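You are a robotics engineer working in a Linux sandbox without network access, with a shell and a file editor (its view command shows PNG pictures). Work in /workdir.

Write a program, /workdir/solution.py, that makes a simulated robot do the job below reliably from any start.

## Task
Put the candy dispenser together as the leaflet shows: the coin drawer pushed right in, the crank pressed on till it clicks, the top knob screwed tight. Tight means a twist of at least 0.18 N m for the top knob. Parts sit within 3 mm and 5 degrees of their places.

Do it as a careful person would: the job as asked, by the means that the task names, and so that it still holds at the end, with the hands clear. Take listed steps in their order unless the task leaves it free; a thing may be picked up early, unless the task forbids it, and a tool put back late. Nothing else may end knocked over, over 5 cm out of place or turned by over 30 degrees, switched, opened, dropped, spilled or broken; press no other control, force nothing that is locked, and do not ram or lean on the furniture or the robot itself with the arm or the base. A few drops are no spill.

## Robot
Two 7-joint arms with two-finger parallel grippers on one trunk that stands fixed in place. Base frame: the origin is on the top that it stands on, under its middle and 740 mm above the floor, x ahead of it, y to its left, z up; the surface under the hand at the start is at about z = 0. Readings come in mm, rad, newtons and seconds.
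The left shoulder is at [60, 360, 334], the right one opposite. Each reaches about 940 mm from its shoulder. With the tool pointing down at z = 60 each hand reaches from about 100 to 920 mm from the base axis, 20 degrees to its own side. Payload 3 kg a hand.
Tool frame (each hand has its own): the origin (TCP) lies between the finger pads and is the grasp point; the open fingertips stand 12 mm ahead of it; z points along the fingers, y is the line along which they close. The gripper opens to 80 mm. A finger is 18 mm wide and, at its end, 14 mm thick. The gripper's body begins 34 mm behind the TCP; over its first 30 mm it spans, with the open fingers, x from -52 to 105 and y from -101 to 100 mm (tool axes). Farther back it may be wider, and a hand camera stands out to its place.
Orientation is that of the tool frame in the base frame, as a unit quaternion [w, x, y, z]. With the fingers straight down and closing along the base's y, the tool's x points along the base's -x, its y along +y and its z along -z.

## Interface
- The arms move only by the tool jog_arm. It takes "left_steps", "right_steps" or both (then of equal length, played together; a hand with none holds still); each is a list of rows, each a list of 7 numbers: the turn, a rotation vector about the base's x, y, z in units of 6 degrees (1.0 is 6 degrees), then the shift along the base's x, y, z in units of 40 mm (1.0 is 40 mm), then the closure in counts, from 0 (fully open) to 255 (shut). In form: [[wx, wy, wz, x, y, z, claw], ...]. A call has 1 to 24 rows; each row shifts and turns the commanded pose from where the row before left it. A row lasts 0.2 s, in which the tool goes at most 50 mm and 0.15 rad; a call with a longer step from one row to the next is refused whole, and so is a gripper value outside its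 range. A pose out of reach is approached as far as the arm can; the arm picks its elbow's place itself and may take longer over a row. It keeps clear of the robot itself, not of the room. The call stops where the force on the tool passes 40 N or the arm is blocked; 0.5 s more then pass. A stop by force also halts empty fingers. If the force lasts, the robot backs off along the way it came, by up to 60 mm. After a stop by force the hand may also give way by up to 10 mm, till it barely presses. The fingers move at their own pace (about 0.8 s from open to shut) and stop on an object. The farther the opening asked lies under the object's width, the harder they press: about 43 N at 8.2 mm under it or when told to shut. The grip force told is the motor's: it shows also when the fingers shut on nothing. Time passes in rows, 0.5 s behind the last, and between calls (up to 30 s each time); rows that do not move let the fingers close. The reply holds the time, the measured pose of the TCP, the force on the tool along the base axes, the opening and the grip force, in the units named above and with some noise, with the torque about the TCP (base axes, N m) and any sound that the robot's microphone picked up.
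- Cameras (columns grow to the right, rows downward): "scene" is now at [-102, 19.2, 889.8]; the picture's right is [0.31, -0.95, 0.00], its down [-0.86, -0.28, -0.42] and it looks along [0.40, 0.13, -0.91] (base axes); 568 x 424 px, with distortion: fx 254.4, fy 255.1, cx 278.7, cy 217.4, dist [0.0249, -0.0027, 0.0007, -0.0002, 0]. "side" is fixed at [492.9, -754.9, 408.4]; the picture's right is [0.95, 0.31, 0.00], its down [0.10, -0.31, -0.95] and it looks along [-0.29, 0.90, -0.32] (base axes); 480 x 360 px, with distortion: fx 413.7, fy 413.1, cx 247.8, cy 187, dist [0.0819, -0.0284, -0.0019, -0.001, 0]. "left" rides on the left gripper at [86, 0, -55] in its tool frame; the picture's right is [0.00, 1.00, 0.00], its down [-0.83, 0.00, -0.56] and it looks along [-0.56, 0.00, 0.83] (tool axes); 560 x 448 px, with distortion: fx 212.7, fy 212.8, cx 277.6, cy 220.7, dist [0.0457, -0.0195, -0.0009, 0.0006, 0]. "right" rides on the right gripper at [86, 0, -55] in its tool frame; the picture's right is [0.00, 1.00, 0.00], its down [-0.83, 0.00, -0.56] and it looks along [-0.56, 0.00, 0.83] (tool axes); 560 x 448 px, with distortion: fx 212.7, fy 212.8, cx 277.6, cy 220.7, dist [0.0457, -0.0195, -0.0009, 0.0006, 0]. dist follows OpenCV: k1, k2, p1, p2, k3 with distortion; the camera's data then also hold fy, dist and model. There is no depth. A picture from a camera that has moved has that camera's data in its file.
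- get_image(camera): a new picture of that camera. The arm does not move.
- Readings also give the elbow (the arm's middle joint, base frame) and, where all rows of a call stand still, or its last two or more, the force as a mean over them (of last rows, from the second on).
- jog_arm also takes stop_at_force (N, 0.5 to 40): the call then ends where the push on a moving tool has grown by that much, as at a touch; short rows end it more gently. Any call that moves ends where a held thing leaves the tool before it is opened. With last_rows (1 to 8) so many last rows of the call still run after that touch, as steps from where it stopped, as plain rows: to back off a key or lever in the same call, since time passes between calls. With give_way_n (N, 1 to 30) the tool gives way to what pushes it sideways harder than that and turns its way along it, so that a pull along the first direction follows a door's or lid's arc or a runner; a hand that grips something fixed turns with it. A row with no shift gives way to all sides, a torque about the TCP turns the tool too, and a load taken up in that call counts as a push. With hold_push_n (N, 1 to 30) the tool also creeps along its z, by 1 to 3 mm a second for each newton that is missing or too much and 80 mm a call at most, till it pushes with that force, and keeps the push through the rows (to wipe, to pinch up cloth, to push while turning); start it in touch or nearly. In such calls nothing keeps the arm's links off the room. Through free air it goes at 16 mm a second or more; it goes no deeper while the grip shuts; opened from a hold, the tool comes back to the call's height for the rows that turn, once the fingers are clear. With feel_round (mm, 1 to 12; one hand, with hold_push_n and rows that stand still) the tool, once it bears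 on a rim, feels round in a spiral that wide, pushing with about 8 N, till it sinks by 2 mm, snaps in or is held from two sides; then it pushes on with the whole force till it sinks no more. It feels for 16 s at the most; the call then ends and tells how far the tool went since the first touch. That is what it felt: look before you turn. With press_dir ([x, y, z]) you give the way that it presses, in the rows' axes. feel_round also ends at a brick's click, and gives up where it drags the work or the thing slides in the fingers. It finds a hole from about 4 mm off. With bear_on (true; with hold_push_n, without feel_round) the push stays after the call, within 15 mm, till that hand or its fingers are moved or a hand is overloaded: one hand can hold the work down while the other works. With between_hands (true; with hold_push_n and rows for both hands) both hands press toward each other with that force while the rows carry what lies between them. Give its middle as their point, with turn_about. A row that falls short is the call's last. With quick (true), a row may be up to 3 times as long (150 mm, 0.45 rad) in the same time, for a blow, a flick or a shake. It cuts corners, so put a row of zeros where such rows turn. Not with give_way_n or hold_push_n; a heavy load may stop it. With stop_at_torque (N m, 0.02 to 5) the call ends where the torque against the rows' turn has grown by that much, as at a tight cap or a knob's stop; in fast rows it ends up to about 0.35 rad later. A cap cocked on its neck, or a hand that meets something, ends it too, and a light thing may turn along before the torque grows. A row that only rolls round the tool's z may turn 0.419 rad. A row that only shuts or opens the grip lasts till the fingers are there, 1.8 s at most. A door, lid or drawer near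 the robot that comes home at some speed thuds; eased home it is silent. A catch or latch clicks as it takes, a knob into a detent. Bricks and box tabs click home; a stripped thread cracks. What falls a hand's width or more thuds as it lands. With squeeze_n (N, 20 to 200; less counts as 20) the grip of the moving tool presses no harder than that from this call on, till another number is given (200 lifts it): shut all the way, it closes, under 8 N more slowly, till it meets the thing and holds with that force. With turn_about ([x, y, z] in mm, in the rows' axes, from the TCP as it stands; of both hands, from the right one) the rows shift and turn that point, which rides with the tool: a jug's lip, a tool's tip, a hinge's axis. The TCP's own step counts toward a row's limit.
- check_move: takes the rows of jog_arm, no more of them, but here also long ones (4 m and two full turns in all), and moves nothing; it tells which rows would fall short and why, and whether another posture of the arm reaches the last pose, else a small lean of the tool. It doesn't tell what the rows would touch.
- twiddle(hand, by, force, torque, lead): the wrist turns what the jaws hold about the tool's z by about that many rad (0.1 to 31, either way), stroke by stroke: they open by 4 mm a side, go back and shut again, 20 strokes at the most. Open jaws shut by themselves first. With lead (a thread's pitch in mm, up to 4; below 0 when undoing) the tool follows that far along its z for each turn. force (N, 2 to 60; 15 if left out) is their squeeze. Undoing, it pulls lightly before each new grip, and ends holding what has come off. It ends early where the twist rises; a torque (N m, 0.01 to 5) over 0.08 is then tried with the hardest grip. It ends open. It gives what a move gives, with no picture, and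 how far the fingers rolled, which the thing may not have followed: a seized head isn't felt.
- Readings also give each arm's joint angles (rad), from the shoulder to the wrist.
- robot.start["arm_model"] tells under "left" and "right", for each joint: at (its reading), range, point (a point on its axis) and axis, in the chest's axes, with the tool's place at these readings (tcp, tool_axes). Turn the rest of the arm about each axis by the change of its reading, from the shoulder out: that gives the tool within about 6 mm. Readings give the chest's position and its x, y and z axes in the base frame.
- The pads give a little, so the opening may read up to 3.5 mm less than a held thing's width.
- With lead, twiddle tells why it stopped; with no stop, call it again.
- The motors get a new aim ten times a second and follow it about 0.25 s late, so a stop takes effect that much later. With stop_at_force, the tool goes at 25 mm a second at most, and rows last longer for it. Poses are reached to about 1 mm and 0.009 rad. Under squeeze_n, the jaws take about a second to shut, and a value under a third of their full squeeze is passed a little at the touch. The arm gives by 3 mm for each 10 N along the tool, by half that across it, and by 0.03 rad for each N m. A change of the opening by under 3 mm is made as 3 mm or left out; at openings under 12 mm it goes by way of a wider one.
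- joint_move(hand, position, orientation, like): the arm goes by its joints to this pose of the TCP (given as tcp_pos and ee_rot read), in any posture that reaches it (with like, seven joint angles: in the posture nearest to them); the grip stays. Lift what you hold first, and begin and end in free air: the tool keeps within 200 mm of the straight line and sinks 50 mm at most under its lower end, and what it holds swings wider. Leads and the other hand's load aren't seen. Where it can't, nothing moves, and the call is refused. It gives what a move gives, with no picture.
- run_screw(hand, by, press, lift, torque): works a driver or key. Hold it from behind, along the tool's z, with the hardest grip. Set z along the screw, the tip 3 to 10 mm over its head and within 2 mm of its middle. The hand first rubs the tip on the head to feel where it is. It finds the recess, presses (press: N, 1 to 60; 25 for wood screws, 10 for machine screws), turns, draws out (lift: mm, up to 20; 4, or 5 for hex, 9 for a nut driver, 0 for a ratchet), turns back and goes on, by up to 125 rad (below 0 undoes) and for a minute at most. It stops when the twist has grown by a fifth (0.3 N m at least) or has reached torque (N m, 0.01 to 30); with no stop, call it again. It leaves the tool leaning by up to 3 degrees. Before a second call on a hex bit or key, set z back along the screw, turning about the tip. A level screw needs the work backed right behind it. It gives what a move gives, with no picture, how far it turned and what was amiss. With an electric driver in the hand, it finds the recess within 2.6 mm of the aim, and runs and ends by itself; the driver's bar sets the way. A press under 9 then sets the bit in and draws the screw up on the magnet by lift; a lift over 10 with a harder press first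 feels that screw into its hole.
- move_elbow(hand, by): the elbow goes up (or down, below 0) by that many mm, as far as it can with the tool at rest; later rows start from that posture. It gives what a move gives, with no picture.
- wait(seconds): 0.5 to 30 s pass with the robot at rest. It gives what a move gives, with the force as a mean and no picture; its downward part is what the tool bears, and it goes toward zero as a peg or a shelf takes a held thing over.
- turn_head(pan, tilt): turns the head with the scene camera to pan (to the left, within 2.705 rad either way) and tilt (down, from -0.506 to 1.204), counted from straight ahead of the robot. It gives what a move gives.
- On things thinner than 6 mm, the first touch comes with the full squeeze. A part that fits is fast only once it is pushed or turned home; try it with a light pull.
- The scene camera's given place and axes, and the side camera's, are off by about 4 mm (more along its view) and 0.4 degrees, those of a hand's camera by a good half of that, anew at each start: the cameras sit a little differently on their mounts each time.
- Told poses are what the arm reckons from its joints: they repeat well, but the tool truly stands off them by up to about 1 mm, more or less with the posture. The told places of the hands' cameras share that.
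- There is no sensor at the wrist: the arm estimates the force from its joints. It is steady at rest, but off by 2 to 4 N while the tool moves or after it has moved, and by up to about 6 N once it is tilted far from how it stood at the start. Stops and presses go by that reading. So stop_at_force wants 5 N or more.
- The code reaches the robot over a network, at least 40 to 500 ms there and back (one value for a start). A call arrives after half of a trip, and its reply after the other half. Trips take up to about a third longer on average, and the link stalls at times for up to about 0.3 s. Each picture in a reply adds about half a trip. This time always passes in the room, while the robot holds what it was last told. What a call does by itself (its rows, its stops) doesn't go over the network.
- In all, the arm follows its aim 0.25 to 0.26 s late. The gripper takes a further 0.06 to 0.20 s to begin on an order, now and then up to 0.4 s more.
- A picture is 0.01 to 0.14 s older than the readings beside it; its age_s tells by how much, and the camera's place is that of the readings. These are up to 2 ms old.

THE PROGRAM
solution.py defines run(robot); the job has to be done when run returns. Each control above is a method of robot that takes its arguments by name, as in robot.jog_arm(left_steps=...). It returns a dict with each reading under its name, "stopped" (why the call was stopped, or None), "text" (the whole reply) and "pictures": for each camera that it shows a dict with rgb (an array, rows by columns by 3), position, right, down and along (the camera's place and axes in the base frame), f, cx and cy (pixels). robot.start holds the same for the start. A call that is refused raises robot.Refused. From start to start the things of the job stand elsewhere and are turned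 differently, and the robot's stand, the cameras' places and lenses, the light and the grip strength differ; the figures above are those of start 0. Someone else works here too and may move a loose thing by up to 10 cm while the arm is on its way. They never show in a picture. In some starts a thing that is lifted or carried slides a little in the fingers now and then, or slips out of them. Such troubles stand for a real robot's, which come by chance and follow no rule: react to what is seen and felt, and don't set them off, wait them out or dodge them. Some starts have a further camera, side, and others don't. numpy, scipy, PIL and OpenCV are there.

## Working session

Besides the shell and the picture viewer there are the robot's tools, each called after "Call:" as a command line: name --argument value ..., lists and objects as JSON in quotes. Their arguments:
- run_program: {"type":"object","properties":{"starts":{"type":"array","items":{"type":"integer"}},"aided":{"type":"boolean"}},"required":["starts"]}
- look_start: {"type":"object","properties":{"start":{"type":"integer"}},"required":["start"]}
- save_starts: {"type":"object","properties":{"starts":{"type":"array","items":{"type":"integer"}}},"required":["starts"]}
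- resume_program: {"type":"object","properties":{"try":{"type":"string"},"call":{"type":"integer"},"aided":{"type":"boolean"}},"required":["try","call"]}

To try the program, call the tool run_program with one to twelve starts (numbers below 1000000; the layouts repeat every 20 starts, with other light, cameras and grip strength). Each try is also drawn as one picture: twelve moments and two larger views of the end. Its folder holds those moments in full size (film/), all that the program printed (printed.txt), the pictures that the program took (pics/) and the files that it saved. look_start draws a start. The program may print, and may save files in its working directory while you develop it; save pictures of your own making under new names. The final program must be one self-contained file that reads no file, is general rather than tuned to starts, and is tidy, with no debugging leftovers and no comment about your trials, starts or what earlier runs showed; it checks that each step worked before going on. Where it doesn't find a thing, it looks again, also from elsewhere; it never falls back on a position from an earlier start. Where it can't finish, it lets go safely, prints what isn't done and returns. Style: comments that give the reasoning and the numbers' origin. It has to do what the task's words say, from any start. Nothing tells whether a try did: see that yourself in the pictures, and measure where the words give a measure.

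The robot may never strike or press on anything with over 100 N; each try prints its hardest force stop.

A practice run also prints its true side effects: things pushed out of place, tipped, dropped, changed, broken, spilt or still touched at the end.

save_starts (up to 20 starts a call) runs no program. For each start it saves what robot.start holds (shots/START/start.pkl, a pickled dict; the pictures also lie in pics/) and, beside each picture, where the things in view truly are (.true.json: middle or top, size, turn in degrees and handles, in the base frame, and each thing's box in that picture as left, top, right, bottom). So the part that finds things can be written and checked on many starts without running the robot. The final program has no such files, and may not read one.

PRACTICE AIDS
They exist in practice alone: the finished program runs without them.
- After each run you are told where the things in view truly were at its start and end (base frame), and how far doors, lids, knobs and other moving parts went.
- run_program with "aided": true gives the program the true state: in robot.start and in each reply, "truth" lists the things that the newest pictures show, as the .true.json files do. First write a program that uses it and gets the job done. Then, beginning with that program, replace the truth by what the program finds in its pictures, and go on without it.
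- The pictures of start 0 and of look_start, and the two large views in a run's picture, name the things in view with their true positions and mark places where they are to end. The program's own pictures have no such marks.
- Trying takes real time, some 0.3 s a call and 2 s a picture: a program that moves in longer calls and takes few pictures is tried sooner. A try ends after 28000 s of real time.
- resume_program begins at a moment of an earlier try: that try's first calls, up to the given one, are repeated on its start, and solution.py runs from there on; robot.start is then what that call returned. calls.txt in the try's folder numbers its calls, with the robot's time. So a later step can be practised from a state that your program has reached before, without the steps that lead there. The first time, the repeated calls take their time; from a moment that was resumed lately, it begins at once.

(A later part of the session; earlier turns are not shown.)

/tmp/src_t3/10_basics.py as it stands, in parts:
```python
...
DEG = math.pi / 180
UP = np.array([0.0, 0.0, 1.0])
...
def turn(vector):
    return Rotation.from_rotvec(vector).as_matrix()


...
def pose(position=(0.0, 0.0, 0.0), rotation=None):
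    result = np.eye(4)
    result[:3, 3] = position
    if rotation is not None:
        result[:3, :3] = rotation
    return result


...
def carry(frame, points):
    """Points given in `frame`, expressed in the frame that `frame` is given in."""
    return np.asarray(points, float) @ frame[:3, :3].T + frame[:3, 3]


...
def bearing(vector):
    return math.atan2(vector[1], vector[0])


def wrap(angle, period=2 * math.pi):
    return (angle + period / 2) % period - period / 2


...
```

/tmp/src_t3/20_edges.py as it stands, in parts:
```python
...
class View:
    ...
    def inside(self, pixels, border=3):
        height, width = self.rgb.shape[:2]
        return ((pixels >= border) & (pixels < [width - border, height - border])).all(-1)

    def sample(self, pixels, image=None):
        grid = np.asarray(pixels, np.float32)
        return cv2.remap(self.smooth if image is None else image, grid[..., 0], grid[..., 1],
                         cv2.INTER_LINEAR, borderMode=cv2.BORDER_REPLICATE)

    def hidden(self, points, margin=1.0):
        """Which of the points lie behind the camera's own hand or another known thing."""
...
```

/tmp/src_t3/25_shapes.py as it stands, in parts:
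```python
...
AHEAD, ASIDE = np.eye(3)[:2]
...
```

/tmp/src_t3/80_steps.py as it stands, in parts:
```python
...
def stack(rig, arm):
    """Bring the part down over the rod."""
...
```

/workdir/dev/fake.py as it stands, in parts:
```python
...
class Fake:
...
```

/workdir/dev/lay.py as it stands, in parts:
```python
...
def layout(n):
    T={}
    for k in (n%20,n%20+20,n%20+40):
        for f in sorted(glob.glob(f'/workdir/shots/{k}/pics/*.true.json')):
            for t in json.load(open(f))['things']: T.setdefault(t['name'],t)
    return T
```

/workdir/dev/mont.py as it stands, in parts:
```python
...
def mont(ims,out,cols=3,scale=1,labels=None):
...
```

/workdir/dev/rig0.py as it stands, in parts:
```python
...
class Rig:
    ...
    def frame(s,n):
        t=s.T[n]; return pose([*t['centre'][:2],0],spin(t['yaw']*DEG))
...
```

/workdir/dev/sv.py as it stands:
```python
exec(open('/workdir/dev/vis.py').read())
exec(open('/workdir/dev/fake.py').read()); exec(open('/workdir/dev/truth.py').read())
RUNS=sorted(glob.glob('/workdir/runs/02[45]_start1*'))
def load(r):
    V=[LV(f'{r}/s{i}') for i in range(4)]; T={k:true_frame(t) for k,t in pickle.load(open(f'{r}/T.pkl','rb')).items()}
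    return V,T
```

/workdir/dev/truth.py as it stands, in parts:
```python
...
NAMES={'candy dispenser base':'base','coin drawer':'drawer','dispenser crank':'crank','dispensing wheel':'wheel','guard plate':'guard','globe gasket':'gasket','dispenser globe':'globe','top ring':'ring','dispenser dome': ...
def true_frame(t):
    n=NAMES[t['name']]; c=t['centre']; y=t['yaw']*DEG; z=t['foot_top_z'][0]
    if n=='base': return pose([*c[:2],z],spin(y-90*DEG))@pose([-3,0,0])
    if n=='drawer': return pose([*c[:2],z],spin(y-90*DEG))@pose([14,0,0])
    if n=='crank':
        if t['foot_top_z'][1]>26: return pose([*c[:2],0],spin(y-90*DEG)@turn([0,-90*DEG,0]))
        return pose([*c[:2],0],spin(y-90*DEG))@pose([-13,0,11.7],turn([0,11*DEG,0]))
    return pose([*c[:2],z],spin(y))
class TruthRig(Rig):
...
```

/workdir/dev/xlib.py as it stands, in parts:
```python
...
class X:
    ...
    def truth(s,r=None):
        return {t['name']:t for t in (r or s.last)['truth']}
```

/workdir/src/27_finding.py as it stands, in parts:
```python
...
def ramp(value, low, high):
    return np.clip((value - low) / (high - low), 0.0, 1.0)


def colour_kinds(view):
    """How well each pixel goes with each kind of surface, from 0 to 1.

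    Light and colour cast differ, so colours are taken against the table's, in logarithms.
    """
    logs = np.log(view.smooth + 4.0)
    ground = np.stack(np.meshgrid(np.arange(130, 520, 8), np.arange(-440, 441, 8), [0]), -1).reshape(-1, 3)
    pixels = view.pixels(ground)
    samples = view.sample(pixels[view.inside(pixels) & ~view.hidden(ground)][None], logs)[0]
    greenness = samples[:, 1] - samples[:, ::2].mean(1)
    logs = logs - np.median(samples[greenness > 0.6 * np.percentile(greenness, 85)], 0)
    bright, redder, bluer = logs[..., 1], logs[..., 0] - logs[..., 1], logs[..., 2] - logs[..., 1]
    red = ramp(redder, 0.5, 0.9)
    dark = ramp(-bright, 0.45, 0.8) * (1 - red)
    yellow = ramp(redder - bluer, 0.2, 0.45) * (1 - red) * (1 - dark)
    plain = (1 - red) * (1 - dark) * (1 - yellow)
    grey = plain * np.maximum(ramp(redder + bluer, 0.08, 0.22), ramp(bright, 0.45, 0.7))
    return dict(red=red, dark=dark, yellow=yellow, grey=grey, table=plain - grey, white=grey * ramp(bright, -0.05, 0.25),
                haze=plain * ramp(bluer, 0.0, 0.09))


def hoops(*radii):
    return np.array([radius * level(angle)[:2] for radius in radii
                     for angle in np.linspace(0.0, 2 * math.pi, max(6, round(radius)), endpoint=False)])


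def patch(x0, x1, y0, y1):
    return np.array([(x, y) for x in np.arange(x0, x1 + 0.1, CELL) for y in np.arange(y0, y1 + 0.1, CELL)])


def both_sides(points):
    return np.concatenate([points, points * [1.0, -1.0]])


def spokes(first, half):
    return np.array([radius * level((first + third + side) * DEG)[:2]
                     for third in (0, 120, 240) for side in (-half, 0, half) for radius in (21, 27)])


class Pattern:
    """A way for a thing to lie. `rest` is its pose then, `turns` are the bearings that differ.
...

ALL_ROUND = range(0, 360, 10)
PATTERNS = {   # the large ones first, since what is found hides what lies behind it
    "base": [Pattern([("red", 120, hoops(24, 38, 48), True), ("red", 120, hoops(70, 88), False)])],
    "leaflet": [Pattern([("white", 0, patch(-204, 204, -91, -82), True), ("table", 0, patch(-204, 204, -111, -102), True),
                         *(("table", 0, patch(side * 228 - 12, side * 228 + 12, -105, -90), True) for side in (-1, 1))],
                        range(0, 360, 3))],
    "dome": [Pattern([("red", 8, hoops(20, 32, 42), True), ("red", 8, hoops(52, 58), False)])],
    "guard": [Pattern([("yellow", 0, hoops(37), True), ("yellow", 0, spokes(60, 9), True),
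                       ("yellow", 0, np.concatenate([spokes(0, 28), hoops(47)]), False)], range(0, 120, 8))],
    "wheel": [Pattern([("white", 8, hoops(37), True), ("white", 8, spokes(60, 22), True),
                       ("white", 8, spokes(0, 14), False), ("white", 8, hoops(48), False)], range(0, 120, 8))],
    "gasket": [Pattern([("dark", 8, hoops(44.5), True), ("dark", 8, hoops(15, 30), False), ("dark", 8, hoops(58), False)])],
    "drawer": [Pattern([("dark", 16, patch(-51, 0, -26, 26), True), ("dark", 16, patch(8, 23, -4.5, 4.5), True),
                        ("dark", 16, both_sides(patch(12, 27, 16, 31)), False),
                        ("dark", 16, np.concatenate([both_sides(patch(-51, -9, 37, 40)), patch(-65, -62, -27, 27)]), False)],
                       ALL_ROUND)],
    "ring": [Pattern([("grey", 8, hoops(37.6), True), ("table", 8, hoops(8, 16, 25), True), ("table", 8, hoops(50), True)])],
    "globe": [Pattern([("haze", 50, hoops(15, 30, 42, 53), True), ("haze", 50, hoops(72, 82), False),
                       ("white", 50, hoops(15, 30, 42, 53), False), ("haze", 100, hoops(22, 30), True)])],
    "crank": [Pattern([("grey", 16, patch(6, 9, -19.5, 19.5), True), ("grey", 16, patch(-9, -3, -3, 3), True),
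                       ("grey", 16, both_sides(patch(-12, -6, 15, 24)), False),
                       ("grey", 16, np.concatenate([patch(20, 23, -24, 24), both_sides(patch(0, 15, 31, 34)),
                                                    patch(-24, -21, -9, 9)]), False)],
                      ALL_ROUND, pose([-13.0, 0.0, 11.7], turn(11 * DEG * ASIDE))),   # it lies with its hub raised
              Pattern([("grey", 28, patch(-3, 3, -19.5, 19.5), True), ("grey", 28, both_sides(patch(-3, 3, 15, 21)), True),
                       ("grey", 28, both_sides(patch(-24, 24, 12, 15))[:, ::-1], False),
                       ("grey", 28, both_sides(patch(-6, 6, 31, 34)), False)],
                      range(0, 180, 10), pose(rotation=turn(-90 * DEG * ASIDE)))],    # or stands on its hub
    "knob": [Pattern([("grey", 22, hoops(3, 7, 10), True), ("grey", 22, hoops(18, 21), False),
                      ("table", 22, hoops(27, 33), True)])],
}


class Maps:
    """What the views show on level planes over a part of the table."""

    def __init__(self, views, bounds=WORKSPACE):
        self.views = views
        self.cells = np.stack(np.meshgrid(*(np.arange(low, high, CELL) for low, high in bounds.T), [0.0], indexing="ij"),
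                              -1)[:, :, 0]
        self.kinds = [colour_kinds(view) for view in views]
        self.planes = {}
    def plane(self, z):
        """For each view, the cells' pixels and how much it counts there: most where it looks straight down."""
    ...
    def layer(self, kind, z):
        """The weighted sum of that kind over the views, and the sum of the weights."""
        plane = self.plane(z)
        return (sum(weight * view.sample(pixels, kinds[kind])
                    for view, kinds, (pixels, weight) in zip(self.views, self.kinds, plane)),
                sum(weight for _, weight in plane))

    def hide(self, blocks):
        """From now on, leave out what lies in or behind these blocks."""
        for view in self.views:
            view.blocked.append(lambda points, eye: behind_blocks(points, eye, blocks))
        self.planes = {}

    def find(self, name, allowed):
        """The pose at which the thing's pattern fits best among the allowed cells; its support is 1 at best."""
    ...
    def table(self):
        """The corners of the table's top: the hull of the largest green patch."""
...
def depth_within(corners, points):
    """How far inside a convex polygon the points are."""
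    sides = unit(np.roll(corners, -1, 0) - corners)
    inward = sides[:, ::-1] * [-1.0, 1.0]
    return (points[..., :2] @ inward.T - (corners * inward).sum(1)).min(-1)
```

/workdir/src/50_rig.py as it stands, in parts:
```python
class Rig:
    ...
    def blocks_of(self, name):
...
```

View /workdir/start0/pics/000_scene.png

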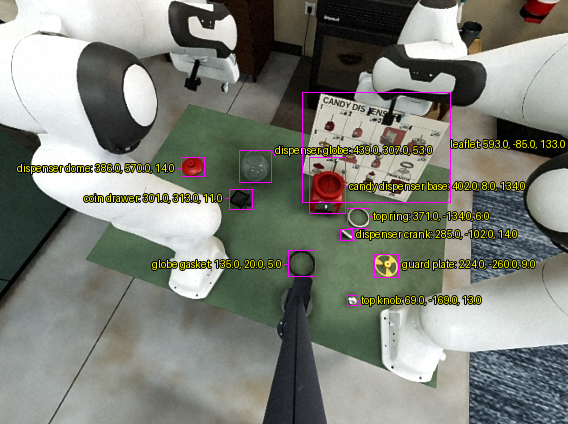

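```bash
cd /workdir; cat dev/lay.py dev/mont.py; python3 - <<'E'
import sys
sys.path.insert(0,'dev')
exec(open('dev/vis.py').read()); exec(open('dev/fake.py').read()); exec(open('dev/truth.py').read())
for n in range(20):
    T=layout(n); s=''
    for t in T.values():
        F=true_frame(t); nm=NAMES[t['name']]
        s+='%s(%d,%d%s) '%(nm[:3],F[0,3],F[1,3],',%d'%(bearing(F[:3,0])/DEG) if nm in('base','drawer','leaflet') else ('U' if F[2,0]>.5 else ''))
    print(n,s)
E
```

```text
import json,glob,numpy as np
def layout(n):
    T={}
    for k in (n%20,n%20+20,n%20+40):
        for f in sorted(glob.glob(f'/workdir/shots/{k}/pics/*.true.json')):
            for t in json.load(open(f))['things']: T.setdefault(t['name'],t)
    return T
import sys,pickle,numpy as np,cv2
from PIL import Image
def load(f):
    if f.endswith('.pkl'): return pickle.load(open(f,'rb'))['pic']['rgb']
    return np.array(Image.open(f).convert('RGB'))
def mont(ims,out,cols=3,scale=1,labels=None):
    ims=[cv2.resize(i,None,fx=scale,fy=scale,interpolation=cv2.INTER_CUBIC) if scale!=1 else i.copy() for i in ims]
    h=max(i.shape[0] for i in ims); w=max(i.shape[1] for i in ims)
    rows=(len(ims)+cols-1)//cols
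    W=np.zeros((rows*h,cols*w,3),np.uint8)
    for k,i in enumerate(ims):
        i=np.ascontiguousarray(i)
        if labels: cv2.putText(i,str(labels[k]),(3,14),0,0.5,(255,255,0),1)
        W[k//cols*h:k//cols*h+i.shape[0],k%cols*w:k%cols*w+i.shape[1]]=i
    Image.fromarray(W).save(out)
0 bas(404,8,-169) whe(105,510) gua(224,-260) gas(135,20) glo(439,307) rin(371,-134) dom(386,570) dra(298,299,-101) cra(285,-102U) kno(69,-169) lea(593,-85,-91) 
1 bas(400,371,-171) whe(254,275) gua(75,-183) gas(139,104) glo(491,203) rin(260,-47) dom(367,620) dra(142,562,18) cra(301,-316) kno(416,-130) lea(594,-120,-89) 
2 bas(219,140,-65) whe(211,299) gua(63,-184) gas(184,-17) glo(479,302) rin(393,1) dom(453,538) dra(250,603,13) cra(332,-183) kno(293,9) lea(592,-123,-89) 
3 bas(200,177,-60) whe(200,322) gua(371,90) gas(147,20) glo(463,273) rin(337,-142) dom(406,436) dra(174,561,-42) cra(62,-183) kno(190,-196) lea(548,-196,-91) 
4 bas(158,-146,-55) whe(238,32) gua(353,-512) gas(210,-329) glo(459,7) rin(398,-381) dom(497,208) dra(185,232,-53) cra(160,-615) kno(109,-455) lea(594,-420,-89) 
5 bas(303,30,-114) whe(97,105) gua(286,-437) gas(325,-132) glo(464,212) rin(489,-39) dom(436,397) dra(216,234,-69) cra(252,-259) kno(108,-211) lea(522,-364,-92) 
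6 bas(329,0,-89) whe(141,-73) gua(298,-438) gas(384,-301) glo(199,156) rin(476,19) dom(418,368) dra(192,461,112) cra(221,-229) kno(230,-135) lea(566,-272,-88) 
7 bas(310,-168,-13) whe(78,-129) gua(355,-518) gas(196,-416) glo(382,43) rin(391,-366) dom(477,248) dra(185,170,167) cra(291,-422) kno(258,-296) lea(597,-429,-89) 
8 bas(291,150,-180) whe(159,229) gua(404,-152) gas(198,-17) glo(511,252) rin(255,-204) dom(380,444) dra(218,372,-80) cra(112,-213) kno(343,30) lea(583,-102,-89) 
9 bas(176,25,12) whe(136,183) gua(263,-469) gas(344,43) glo(467,202) rin(357,-88) dom(324,434) dra(295,272,26) cra(299,-264) kno(207,-279) lea(538,-167,-93) 
10 bas(151,72,159) whe(259,298) gua(266,-353) gas(282,-156) glo(411,213) rin(412,0) dom(445,492) dra(277,449,53) cra(153,-210) kno(224,-241) lea(594,-220,-89) 
11 bas(209,223,-92) whe(133,40) gua(92,-107) gas(339,-120) glo(486,277) rin(462,20) dom(341,429) dra(277,7,-128) cra(329,-349) kno(276,-269) lea(563,-279,-95) 
12 bas(291,50,-180) whe(133,186) gua(290,-96) gas(150,-173) glo(466,196) rin(155,-3) dom(427,397) dra(309,389,-73) cra(308,-405) kno(306,-211) lea(554,-250,-79) 
13 bas(195,-52,-148) whe(122,109) gua(359,-116) gas(218,-291) glo(412,59) rin(408,-506) dom(412,323) dra(272,335,114) cra(355,-275) kno(310,-264) lea(588,-308,-89) 
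14 bas(230,159,-109) whe(271,312) gua(261,-148) gas(179,-26) glo(422,315) rin(385,136) dom(401,463) dra(203,452,111) cra(52,-149) kno(377,-87) lea(525,-211,-92) 
15 bas(253,-163,-176) whe(238,249) gua(224,-313) gas(123,92) glo(496,307) rin(312,-1) dom(381,539) dra(229,527,-139) cra(362,-300) kno(374,-165) lea(569,-67,-93) 
16 bas(410,66,-112) whe(164,-57) gua(331,-354) gas(238,99) glo(373,261) rin(330,-136) dom(421,407) dra(230,415,53) cra(118,-162) kno(251,-43) lea(573,-250,-89) 
17 bas(417,91,-14) whe(251,-76) gua(307,-322) gas(263,66) glo(454,267) rin(395,-123) dom(320,428) dra(296,246,-12) cra(147,-262) kno(266,-191) lea(588,-212,-89) 
18 bas(370,9,71) whe(180,212) gua(358,-271) gas(190,91) glo(370,320) rin(237,-116) dom(342,528) dra(184,457,111) cra(403,-428) kno(103,-187) lea(583,-245,-89) 
19 bas(182,137,-117) whe(187,297) gua(390,-142) gas(251,-47) glo(371,258) rin(390,117) dom(328,443) dra(204,405,-76) cra(81,-196) kno(134,-88) lea(576,-106,-86) 
```

```bash
cd /workdir && export OMP_NUM_THREADS=1 && cat > dev/t5.py <<'E'
exec(open('/workdir/dev/sv.py').read())
name=sys.argv[1]; z=float(sys.argv[2]); R=float(sys.argv[3])
ims=[]
for r in RUNS:
    V,T=load(r); c=T[name][:3,3]*[1,1,0]
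    B=np.array([c[:2]-R,c[:2]+R])
    v=min(V,key=lambda v:np.linalg.norm((v.eye-c)[:2]))
    M=Maps(V,B)
    a=plane(v,c+z*UP,[0,-1,0],[1,0,0],(-R,R),(-R,R),2*R/160)
    def lay(k):
        t,s=M.layer(k,z); return cv2.resize((t/(s+.03))[::-1,::-1],(160,160),interpolation=cv2.INTER_NEAREST)
    b=(np.stack([lay(sys.argv[4]),lay('table')*.6,lay(sys.argv[5])],-1)*255).astype(np.uint8)
    ims.append(np.hstack([a[:160,:160],b]))
mont(ims,'/tmp/a.png',cols=4,labels=[r[-3:] for r in RUNS])
E
python3 dev/t5.py drawer 16 90 dark grey
```

```text
(no output)
```

View /tmp/a.png

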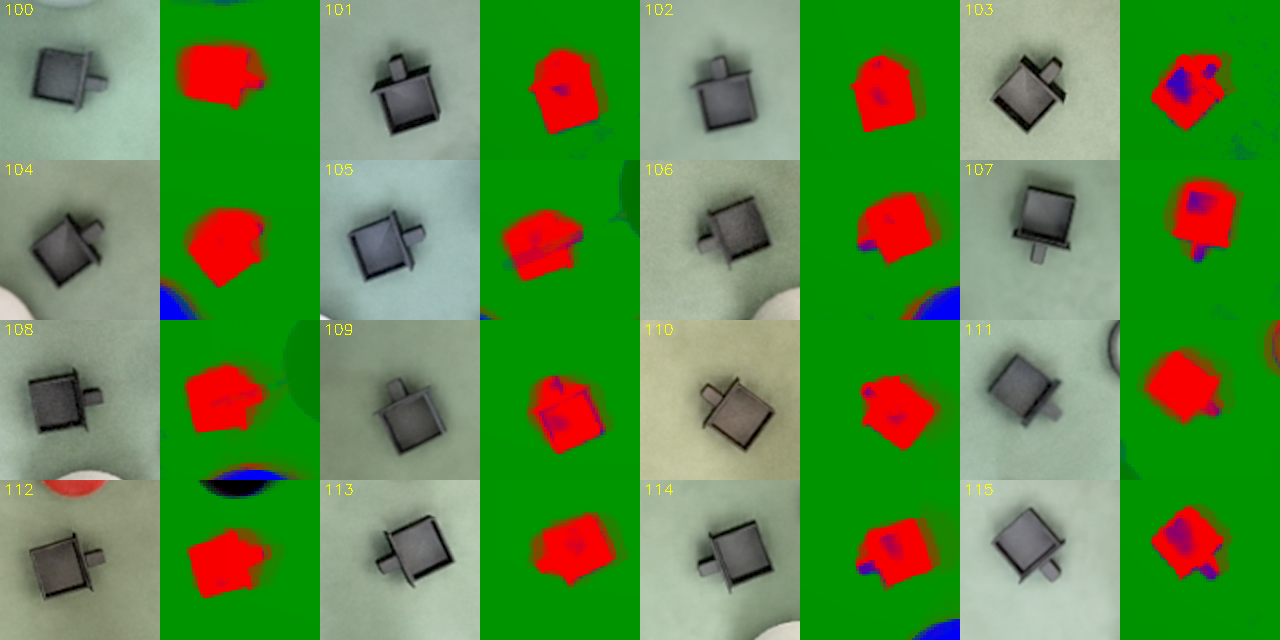

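```bash
cd /workdir && export OMP_NUM_THREADS=1 && python3 - <<'E'
import re
s=open('src/27_finding.py').read()
old=s[s.index("    red = ramp(redder, 0.5, 0.9)"):s.index("def hoops")]
new='''    red = ramp(redder, 0.5, 0.9)
    yellow = ramp(redder - bluer, 0.2, 0.45) * (1 - red) * ramp(bright, -0.8, -0.45)
    plain = (1 - red) * (1 - yellow)
    # Shadows darken the table but leave it green; where it is very dark or very bright, hue tells nothing.
    neutral = plain * np.max([ramp(redder + bluer, 0.08, 0.22), ramp(bright, 0.45, 0.7), ramp(-bright, 0.9, 1.3)], 0)
    return dict(red=red, yellow=yellow, table=plain - neutral, black=neutral * ramp(-bright, 0.05, 0.35),
                grey=neutral * ramp(bright, -0.8, -0.45), white=neutral * ramp(bright, -0.05, 0.25),
                haze=plain * ramp(bright, -0.8, -0.45) * ramp(bluer, 0.0, 0.09))


'''
s=s.replace(old,new).replace('"dark"','"black"')
open('src/27_finding.py','w').write(s)
E
python3 dev/t5.py drawer 16 90 black grey; cp /tmp/a.png /tmp/b.png; python3 dev/t5.py crank 16 60 grey black
```

```text
(no output)
```

View /tmp/b.png

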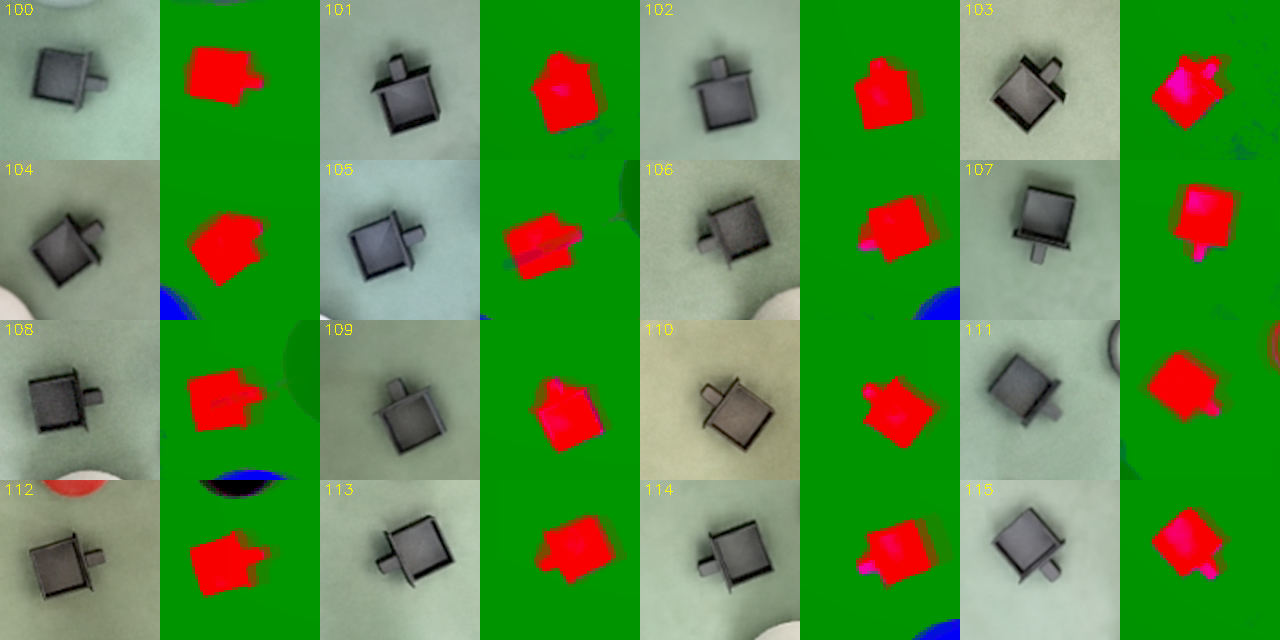

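View /tmp/a.png

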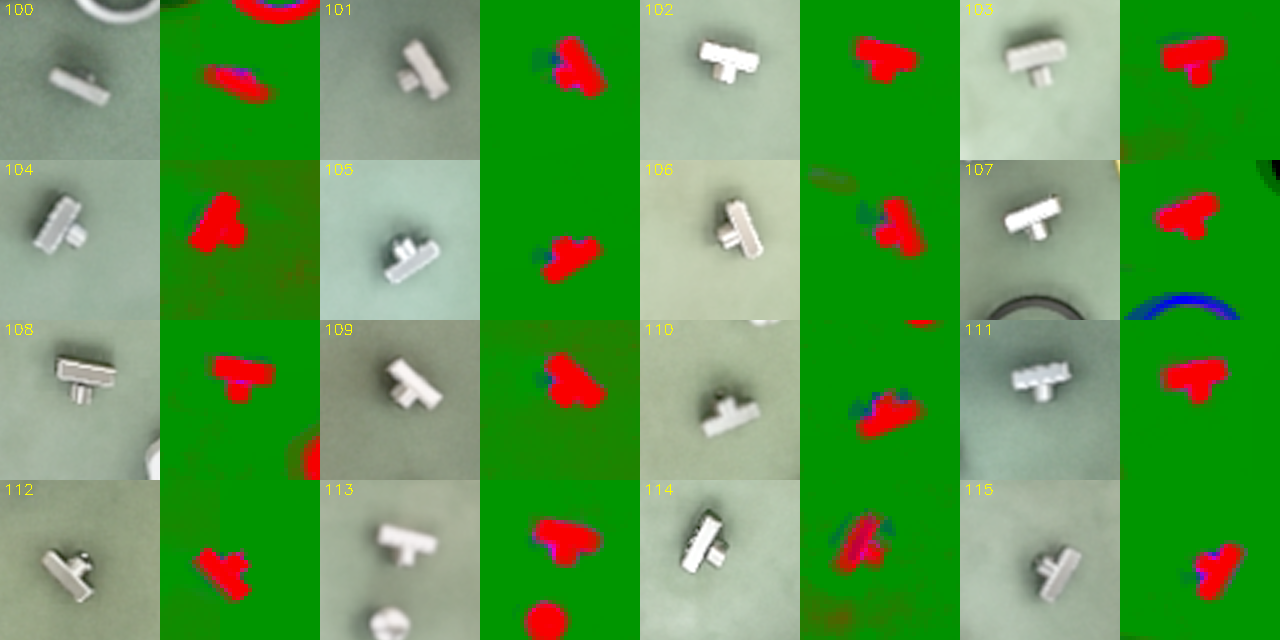

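```bash
cd /workdir && export OMP_NUM_THREADS=1 && python3 - <<'E'
s=open('src/27_finding.py').read()
s=s.replace("ramp(-bright, 0.9, 1.3)","ramp(-bright, 1.2, 1.6)")
old=s[s.index("ALL_ROUND = range"):s.index("class Maps")]
new='''ALL_ROUND = range(0, 360, 10)
PATTERNS = {   # the large ones first, since what is found hides what lies behind it
    "base": [Pattern([("red", 120, hoops(24, 38, 48), True), ("red", 120, hoops(70, 88), False)])],
    "leaflet": [Pattern([("white", 0, patch(-204, 204, -91, -82), True), ("table", 0, patch(-204, 204, -111, -102), True),
                         *(("table", 0, patch(side * 228 - 12, side * 228 + 12, -105, -90), True) for side in (-1, 1))],
                        range(0, 360, 3))],
    "dome": [Pattern([("red", 8, hoops(20, 32, 42), True), ("table", 8, hoops(54, 60), True)])],
    "guard": [Pattern([("yellow", 0, hoops(37), True), ("yellow", 0, spokes(60, 9), True),
                       ("yellow", 0, np.concatenate([spokes(0, 28), hoops(47)]), False)], range(0, 120, 8))],
    "wheel": [Pattern([("white", 8, hoops(37), True), ("white", 8, spokes(60, 22), True),
                       ("white", 8, spokes(0, 14), False), ("table", 8, hoops(50), True)], range(0, 120, 8))],
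    "gasket": [Pattern([("black", 8, hoops(44.5), True), ("table", 8, hoops(15, 30), True), ("table", 8, hoops(58), True)])],
    "drawer": [Pattern([("black", 16, patch(-51, 0, -26, 26), True), ("black", 16, patch(8, 23, -4.5, 4.5), True),
                        ("table", 16, both_sides(patch(12, 27, 16, 31)), True),
                        ("table", 16, np.concatenate([both_sides(patch(-51, -9, 37, 40)), patch(-65, -62, -27, 27)]), True)],
                       ALL_ROUND)],
    "ring": [Pattern([("grey", 8, hoops(37.6), True), ("table", 8, hoops(8, 16, 25), True), ("table", 8, hoops(50), True)])],
    "globe": [Pattern([("haze", 50, hoops(15, 30, 42, 53), True), ("haze", 50, hoops(72, 82), False),
                       ("white", 50, hoops(15, 30, 42, 53), False), ("haze", 100, hoops(22, 30), True)])],
    "crank": [Pattern([("grey", 16, patch(6, 9, -19.5, 19.5), True), ("grey", 16, patch(-9, -3, -3, 3), True),
                       ("table", 16, both_sides(patch(-12, -6, 15, 24)), True), ("table", 16, patch(20, 23, -24, 24), True),
                       ("table", 16, both_sides(patch(0, 15, 31, 34)), True), ("table", 16, patch(-27, -21, -12, 12), True)],
                      ALL_ROUND, pose([-13.0, 0.0, 11.7], turn(11 * DEG * ASIDE))),   # it lies with its hub raised
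              Pattern([("grey", 28, patch(-3, 3, -19.5, 19.5), True), ("grey", 28, both_sides(patch(-3, 3, 15, 21)), True),
                       *(("table", 28, patch(side * 15 - 1.5, side * 15 + 1.5, -24, 24), True) for side in (-1, 1)),
                       *(("table", 28, patch(-6, 6, side * 32 - 1.5, side * 32 + 1.5), True) for side in (-1, 1))],
                      range(0, 180, 10), pose(rotation=turn(-90 * DEG * ASIDE)))],    # or stands on its hub
    "knob": [Pattern([("grey", 22, hoops(3, 7, 10), True), ("table", 22, hoops(19, 22), True),
                      ("table", 22, hoops(27, 33), True)])],
}


'''
s=s.replace(old,new)
open('src/27_finding.py','w').write(s)
E
cat > dev/t4.py <<'E'
exec(open('/workdir/dev/sv.py').read())
import time
for r in RUNS[int(sys.argv[1])::int(sys.argv[2])]:
    V,T=load(r); g=TruthRig(Fake(int(r[-2:]))); t0=time.time()
    M=Maps(V); M.hide(g.fixed); tab=M.table(); ok=depth_within(tab,M.cells)>20
    s=''
    for name in PATTERNS:
        f=M.find(name,ok); F=T[name]
        mid=[13,0,0] if name=='crank' else [0,0,0]
        d=np.linalg.norm((carry(f.frame,mid)-carry(F,mid))[:2]); per={'wheel':120,'guard':120}.get(name,360)
        a=wrap(bearing(f.frame[:3,1])-bearing(F[:3,1]),per*DEG)/DEG
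        far=M.find(name,ok&(np.linalg.norm((M.cells-F[:3,3])[...,:2],axis=2)>45)) if name!='leaflet' else f
        w=min(T,key=lambda k:np.linalg.norm((T[k]-far.frame)[:2,3])) if far.frame is not None else ''
        w=w[:2] if w and np.linalg.norm((T[w]-far.frame)[:2,3])<70 else ''
        s+='%s %.2f/%.2f%s %d%s%s| '%(name[:3],f.support,far.support,w,d,(',%d'%a if len(PATTERNS[name][0].turns)>1 else ''),'U' if f.frame[2,0]>.5 else '')
        g.places[name]=F; M.hide(g.blocks_of(name))
    print(r[-3:],s,round(time.time()-t0),flush=True)
E
(python3 dev/t4.py 0 2 > /tmp/o0 & python3 dev/t4.py 1 2 > /tmp/o1; wait); sort /tmp/o0 /tmp/o1 | cut -d'|' -f3-
```

```text
 dom 0.93/0.52ba 3| gua 0.88/0.18gu 2,-1| whe 0.83/0.45 3,1| gas 0.87/0.24 3| dra 0.85/0.25dr 1,1| rin 0.89/0.25cr 2| glo 0.48/0.32 9| cra 0.81/0.51kn 1,4U| kno 0.81/0.68 3|  22
 dom 0.92/0.51ba 2| gua 0.88/0.17gu 3,2| whe 0.85/0.49 2,0| gas 0.92/0.19 1| dra 0.74/0.27dr 4,2| rin 0.93/0.27gl 2| glo 0.49/0.36 5| cra 0.78/0.61kn 2,0| kno 0.95/0.66 2|  22
 dom 0.92/0.36ba 1| gua 0.77/0.14gu 3,3| whe 0.88/0.44 1,-2| gas 0.91/0.19dr 1| dra 0.74/0.20dr 3,-3| rin 0.94/0.24kn 2| glo 0.54/0.28 9| cra 0.87/0.59kn 2,4| kno 0.92/0.68cr 2|  22
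 dom 0.90/0.29ba 4| gua 0.84/0.13gu 2,0| whe 0.78/0.44 4,2| gas 0.85/0.19 2| dra 0.75/0.16dr 4,2| rin 0.88/0.23gl 2| glo 0.47/0.26 13| cra 0.77/0.58kn 2,-4| kno 0.92/0.59 2|  22
 dom 0.91/0.31ba 2| gua 0.89/0.17gu 3,-2| whe 0.85/0.52 2,3| gas 0.87/0.19 1| dra 0.81/0.25dr 3,2| rin 0.78/0.22ri 3| glo 0.38/0.25 9| cra 0.44/0.41kn 1,1| kno 0.66/0.59 2|  21
 dom 0.91/0.30ba 1| gua 0.92/0.15gu 1,1| whe 0.73/0.48 4,-3| gas 0.91/0.21 1| dra 0.88/0.31dr 0,0| rin 0.85/0.27gl 3| glo 0.46/0.25 5| cra 0.83/0.54kn 2,5| kno 0.91/0.69cr 3|  21
 dom 0.89/0.40ba 1| gua 0.92/0.15gu 3,-2| whe 0.88/0.52 2,0| gas 0.89/0.19dr 2| dra 0.77/0.29dr 3,-2| rin 0.91/0.28 1| glo 0.40/0.25 1| cra 0.74/0.61kn 1,-1| kno 0.93/0.62 1|  21
 dom 0.93/0.31ba 2| gua 0.93/0.15gu 2,1| whe 0.77/0.51 3,1| gas 0.85/0.18dr 2| dra 0.81/0.35dr 4,3| rin 0.88/0.28cr 3| glo 0.42/0.29 7| cra 0.85/0.63kn 2,-3| kno 0.93/0.65cr 3|  21
 dom 0.91/0.39ba 2| gua 0.92/0.14gu 2,-2| whe 0.84/0.47 1,-4| gas 0.89/0.21dr 1| dra 0.82/0.27dr 0,0| rin 0.91/0.25gl 3| glo 0.54/0.25 5| cra 0.81/0.58kn 0,9| kno 0.90/0.74 1|  21
 dom 0.92/0.41ba 2| gua 0.90/0.18gu 2,0| whe 0.81/0.51 4,0| gas 0.91/0.19dr 2| dra 0.82/0.38dr 2,3| rin 0.91/0.25ri 3| glo 0.35/0.25 8| cra 0.52/0.50kn 0,3| kno 0.82/0.63 0|  21
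 dom 0.92/0.42ba 5| gua 0.89/0.17gu 2,-4| whe 0.87/0.43 4,-3| gas 0.82/0.19dr 0| dra 0.84/0.42dr 6,-2| rin 0.88/0.28gl 1| glo 0.39/0.25 4| cra 0.67/0.60kn 1,-2| kno 0.91/0.64cr 2|  21
 dom 0.91/0.27do 3| gua 0.74/0.15gu 2,-1| whe 0.68/0.41 5,-3| gas 0.78/0.21dr 0| dra 0.80/0.25dr 1,-2| rin 0.94/0.26 2| glo 0.57/0.25 11| cra 0.82/0.59kn 0,0| kno 0.93/0.66cr 1|  22
 dom 0.90/0.48ba 4| gua 0.92/0.17gu 3,0| whe 0.82/0.46 5,2| gas 0.89/0.21dr 1| dra 0.78/0.20 2,3| rin 0.77/0.23gl 3| glo 0.45/0.25 12| cra 0.80/0.55kn 3,-5| kno 0.90/0.66 5|  22
 dom 0.89/0.46ba 1| gua 0.91/0.15gu 2,-3| whe 0.83/0.48 2,3| gas 0.87/0.20dr 2| dra 0.79/0.40dr 4,4| rin 0.93/0.27ri 5| glo 0.44/0.27 1| cra 0.82/0.61kn 2,2| kno 0.92/0.60cr 3|  23
 dom 0.88/0.34ba 2| gua 0.92/0.14gu 2,-1| whe 0.87/0.44 4,2| gas 0.77/0.21dr 1| dra 0.81/0.27dr 3,-1| rin 0.94/0.23gl 1| glo 0.51/0.22gl 5| cra 0.58/0.58kn 317,-82| kno 0.93/0.63 4|  22
 dom 0.91/0.39ba 2| gua 0.92/0.15gu 2,0| whe 0.88/0.48 1,3| gas 0.92/0.24 2| dra 0.84/0.21 3,0| rin 0.89/0.21gl 2| glo 0.52/0.25 13| cra 0.86/0.60kn 2,0| kno 0.94/0.67 2|  21
```

```bash
cd /workdir && export OMP_NUM_THREADS=1 && cat > dev/t6.py <<'E'
exec(open('/workdir/dev/sv.py').read())
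ims=[]
for r in RUNS:
    if r[-3:] not in sys.argv[1:]: continue
    V,T=load(r)
    for v in (V[0],V[3]):
        k=colour_kinds(v)
        ims+=[v.rgb[::-1,::-1],(np.stack([k['grey'],k['table']*.6,k['haze']],-1)*255).astype(np.uint8)[::-1,::-1]]
mont(ims,'/tmp/a.png',cols=4,scale=0.7)
E
python3 dev/t6.py 104 109 114
```

```text
(no output)
```

View /tmp/a.png

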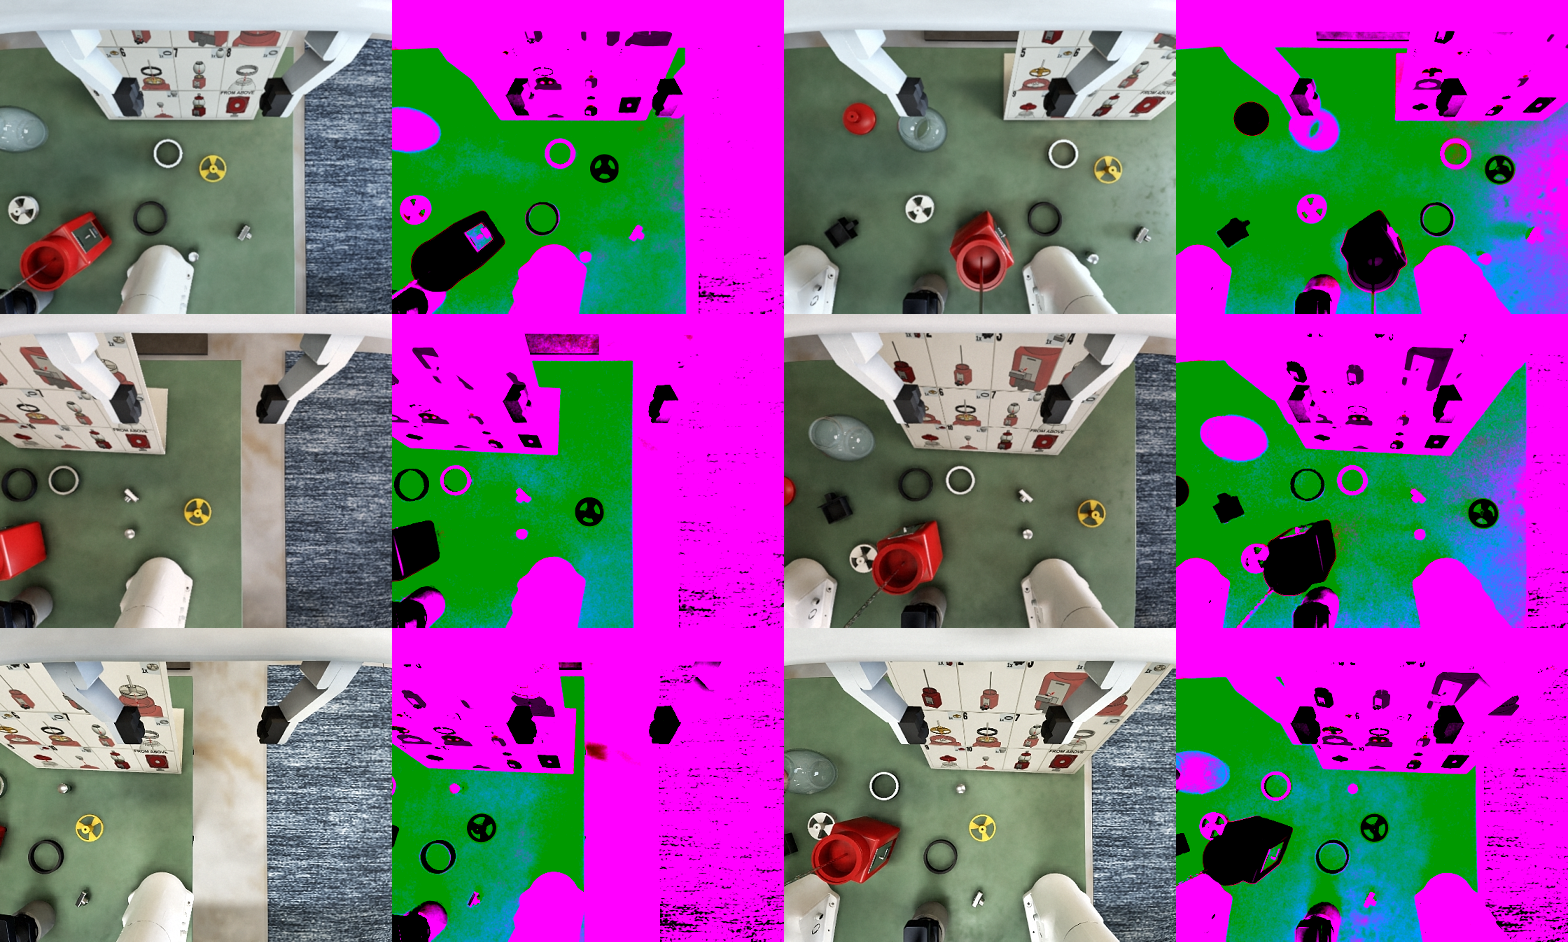

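```bash
cd /workdir && export OMP_NUM_THREADS=1 && python3 - <<'E'
s=open('src/27_finding.py').read()
old=s[s.index("def colour_kinds"):s.index("    bright, redder, bluer =")]
new='''def table_colour(view, logs):
    """The table's own colour throughout the picture: its sheen makes it paler in places."""
    ground = np.stack(np.meshgrid(np.arange(60, 620, 8), np.arange(-560, 561, 8), [0]), -1).reshape(-1, 3)
    pixels = view.pixels(ground)
    samples = view.sample(pixels[view.inside(pixels) & ~view.hidden(ground)][None], logs)[0]
    greenness = samples[:, 1] - samples[:, ::2].mean(1)
    usual = np.median(samples[greenness > 0.6 * np.percentile(greenness, 85)], 0)
    small = cv2.resize(logs, None, fx=1 / 8, fy=1 / 8, interpolation=cv2.INTER_AREA) - usual
    local = np.zeros_like(small)
    for _ in range(4):
        off = small - local
        like = (np.abs(off[..., ::2] - off[..., 1:2]).max(2) < 0.05) & (np.abs(off[..., 1]) < 0.4)
        weight = np.repeat(like[..., None], 3, 2).astype(np.float32)
        local = cv2.GaussianBlur(weight * small, (0, 0), 3.5) / (cv2.GaussianBlur(weight, (0, 0), 3.5) + 0.03)
    return usual + cv2.resize(local, logs.shape[1::-1])


def colour_kinds(view):
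    """How well each pixel goes with each kind of surface, from 0 to 1.

    Light and colour cast differ, so colours are taken against the table's, in logarithms.
    """
    logs = np.log(view.smooth + 4.0)
    logs -= table_colour(view, logs)
'''
s=s.replace(old,new)
i=s.index('    "crank": [Pattern'); j=s.index('    "knob": [Pattern'); k=s.index('}\n\n\nclass Maps')
s=s[:i]+s[j:k]+s[i:j]+s[k:]
open('src/27_finding.py','w').write(s)
E
python3 dev/t6.py 104 109 114
(python3 dev/t4.py 0 2 > /tmp/o0 & python3 dev/t4.py 1 2 > /tmp/o1; wait); sort /tmp/o0 /tmp/o1
```

```text
100 bas 0.70/0.51ba 3| lea 0.66/0.66le 7,0| dom 0.93/0.51ba 3| gua 0.88/0.18gu 2,-1| whe 0.83/0.47 3,1| gas 0.84/0.24 3| dra 0.86/0.25dr 1,1| rin 0.92/0.25cr 2| glo 0.36/0.30 9| kno 0.89/0.67 3| cra 0.79/0.45 1,4U|  21
101 bas 0.80/0.48ba 8| lea 0.74/0.74le 6,0| dom 0.92/0.52ba 2| gua 0.88/0.18gu 3,2| whe 0.88/0.50 2,0| gas 0.92/0.18 1| dra 0.76/0.27dr 4,2| rin 0.94/0.27gl 2| glo 0.36/0.29 5| kno 0.95/0.65 2| cra 0.79/0.38 2,0|  21
102 bas 0.77/0.50ba 11| lea 0.76/0.76le 4,-1| dom 0.92/0.35ba 1| gua 0.85/0.17gu 3,3| whe 0.89/0.46 1,-2| gas 0.90/0.19dr 1| dra 0.76/0.21dr 3,-3| rin 0.94/0.24kn 2| glo 0.42/0.27 14| kno 0.92/0.69cr 2| cra 0.87/0.40 2,4|  22
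103 bas 0.75/0.50ba 14| lea 0.71/0.71le 5,0| dom 0.90/0.30ba 4| gua 0.84/0.14gu 2,0| whe 0.82/0.46 4,2| gas 0.82/0.19 2| dra 0.78/0.17dr 4,2| rin 0.89/0.23gl 2| glo 0.42/0.30 13| kno 0.93/0.64 2| cra 0.80/0.36 2,-4|  21
104 bas 0.69/0.54ba 6| lea 0.76/0.76le 6,0| dom 0.90/0.31ba 2| gua 0.91/0.16gu 3,-2| whe 0.85/0.52 2,3| gas 0.89/0.20 1| dra 0.82/0.25dr 3,2| rin 0.94/0.22kn 3| glo 0.39/0.28 9| kno 0.74/0.62 2| cra 0.72/0.33 1,1|  23
105 bas 0.77/0.48ba 2| lea 0.62/0.62le 7,-1| dom 0.91/0.30ba 1| gua 0.92/0.15gu 4,1| whe 0.73/0.49 4,-3| gas 0.88/0.20 1| dra 0.89/0.32dr 0,0| rin 0.86/0.26gl 3| glo 0.42/0.22 5| kno 0.91/0.70cr 3| cra 0.80/0.38 2,5|  23
106 bas 0.76/0.49ba 6| lea 0.73/0.73le 2,0| dom 0.89/0.39ba 1| gua 0.92/0.15gu 1,-2| whe 0.88/0.51 2,0| gas 0.84/0.19dr 1| dra 0.78/0.30dr 3,-2| rin 0.93/0.29 1| glo 0.24/0.22 8| kno 0.93/0.62 1| cra 0.75/0.33 1,-1|  22
107 bas 0.84/0.47ba 4| lea 0.70/0.70le 4,0| dom 0.93/0.31ba 2| gua 0.94/0.15gu 2,1| whe 0.78/0.49 0,1| gas 0.84/0.18dr 2| dra 0.81/0.36dr 4,3| rin 0.92/0.27cr 3| glo 0.40/0.28 7| kno 0.93/0.68cr 3| cra 0.87/0.32 2,-3|  22
108 bas 0.84/0.46ba 3| lea 0.75/0.75le 4,-1| dom 0.91/0.39ba 2| gua 0.93/0.14gu 2,-2| whe 0.85/0.48 1,-4| gas 0.88/0.21dr 1| dra 0.83/0.27dr 0,0| rin 0.90/0.24gl 3| glo 0.43/0.30 9| kno 0.89/0.74 1| cra 0.79/0.48 0,9|  21
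109 bas 0.73/0.52ba 6| lea 0.76/0.76le 4,0| dom 0.92/0.45ba 2| gua 0.90/0.18gu 2,0| whe 0.81/0.51 4,0| gas 0.92/0.19dr 2| dra 0.82/0.40dr 2,3| rin 0.93/0.25ri 3| glo 0.31/0.21 10| kno 0.91/0.66 0| cra 0.77/0.39 0,3|  22
110 bas 0.61/0.54ba 25| lea 0.74/0.74le 3,0| dom 0.93/0.42ba 5| gua 0.90/0.17gu 2,-4| whe 0.89/0.46 4,-3| gas 0.67/0.19dr 0| dra 0.84/0.42dr 6,-2| rin 0.90/0.29gl 1| glo 0.37/0.25 3| kno 0.92/0.65cr 2| cra 0.66/0.31 3,-2|  21
111 bas 0.72/0.52ba 13| lea 0.65/0.65le 6,1| dom 0.91/0.27do 3| gua 0.76/0.16gu 2,-1| whe 0.67/0.45 1,-3| gas 0.72/0.21dr 0| dra 0.80/0.26dr 1,-2| rin 0.94/0.26 2| glo 0.47/0.22 13| kno 0.93/0.70cr 1| cra 0.86/0.32 0,0|  21
112 bas 0.80/0.53ba 7| lea 0.76/0.76le 5,1| dom 0.90/0.49ba 4| gua 0.92/0.16gu 3,0| whe 0.82/0.50 5,2| gas 0.89/0.21dr 1| dra 0.79/0.16dr 2,3| rin 0.78/0.22gl 3| glo 0.40/0.23 12| kno 0.94/0.67 5| cra 0.85/0.33 3,-5|  22
113 bas 0.69/0.54ba 5| lea 0.77/0.77le 7,0| dom 0.89/0.47ba 1| gua 0.91/0.14gu 2,-3| whe 0.85/0.51 2,3| gas 0.82/0.20dr 2| dra 0.79/0.40dr 2,4| rin 0.93/0.27cr 5| glo 0.41/0.22 1| kno 0.94/0.65cr 3| cra 0.85/0.41 2,2|  22
114 bas 0.79/0.49ba 9| lea 0.72/0.72le 3,-1| dom 0.88/0.34ba 2| gua 0.92/0.15gu 2,-1| whe 0.88/0.43 4,2| gas 0.76/0.20dr 1| dra 0.82/0.26dr 3,-1| rin 0.94/0.23gl 1| glo 0.50/0.27 5| kno 0.93/0.65 4| cra 0.55/0.43 3,-11|  22
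115 bas 0.81/0.46ba 10| lea 0.73/0.73le 2,0| dom 0.91/0.40ba 2| gua 0.93/0.15gu 2,0| whe 0.88/0.51 1,3| gas 0.91/0.23 2| dra 0.84/0.19dr 3,0| rin 0.89/0.21gl 2| glo 0.49/0.31 13| kno 0.95/0.68 2| cra 0.84/0.43 2,0|  22
```

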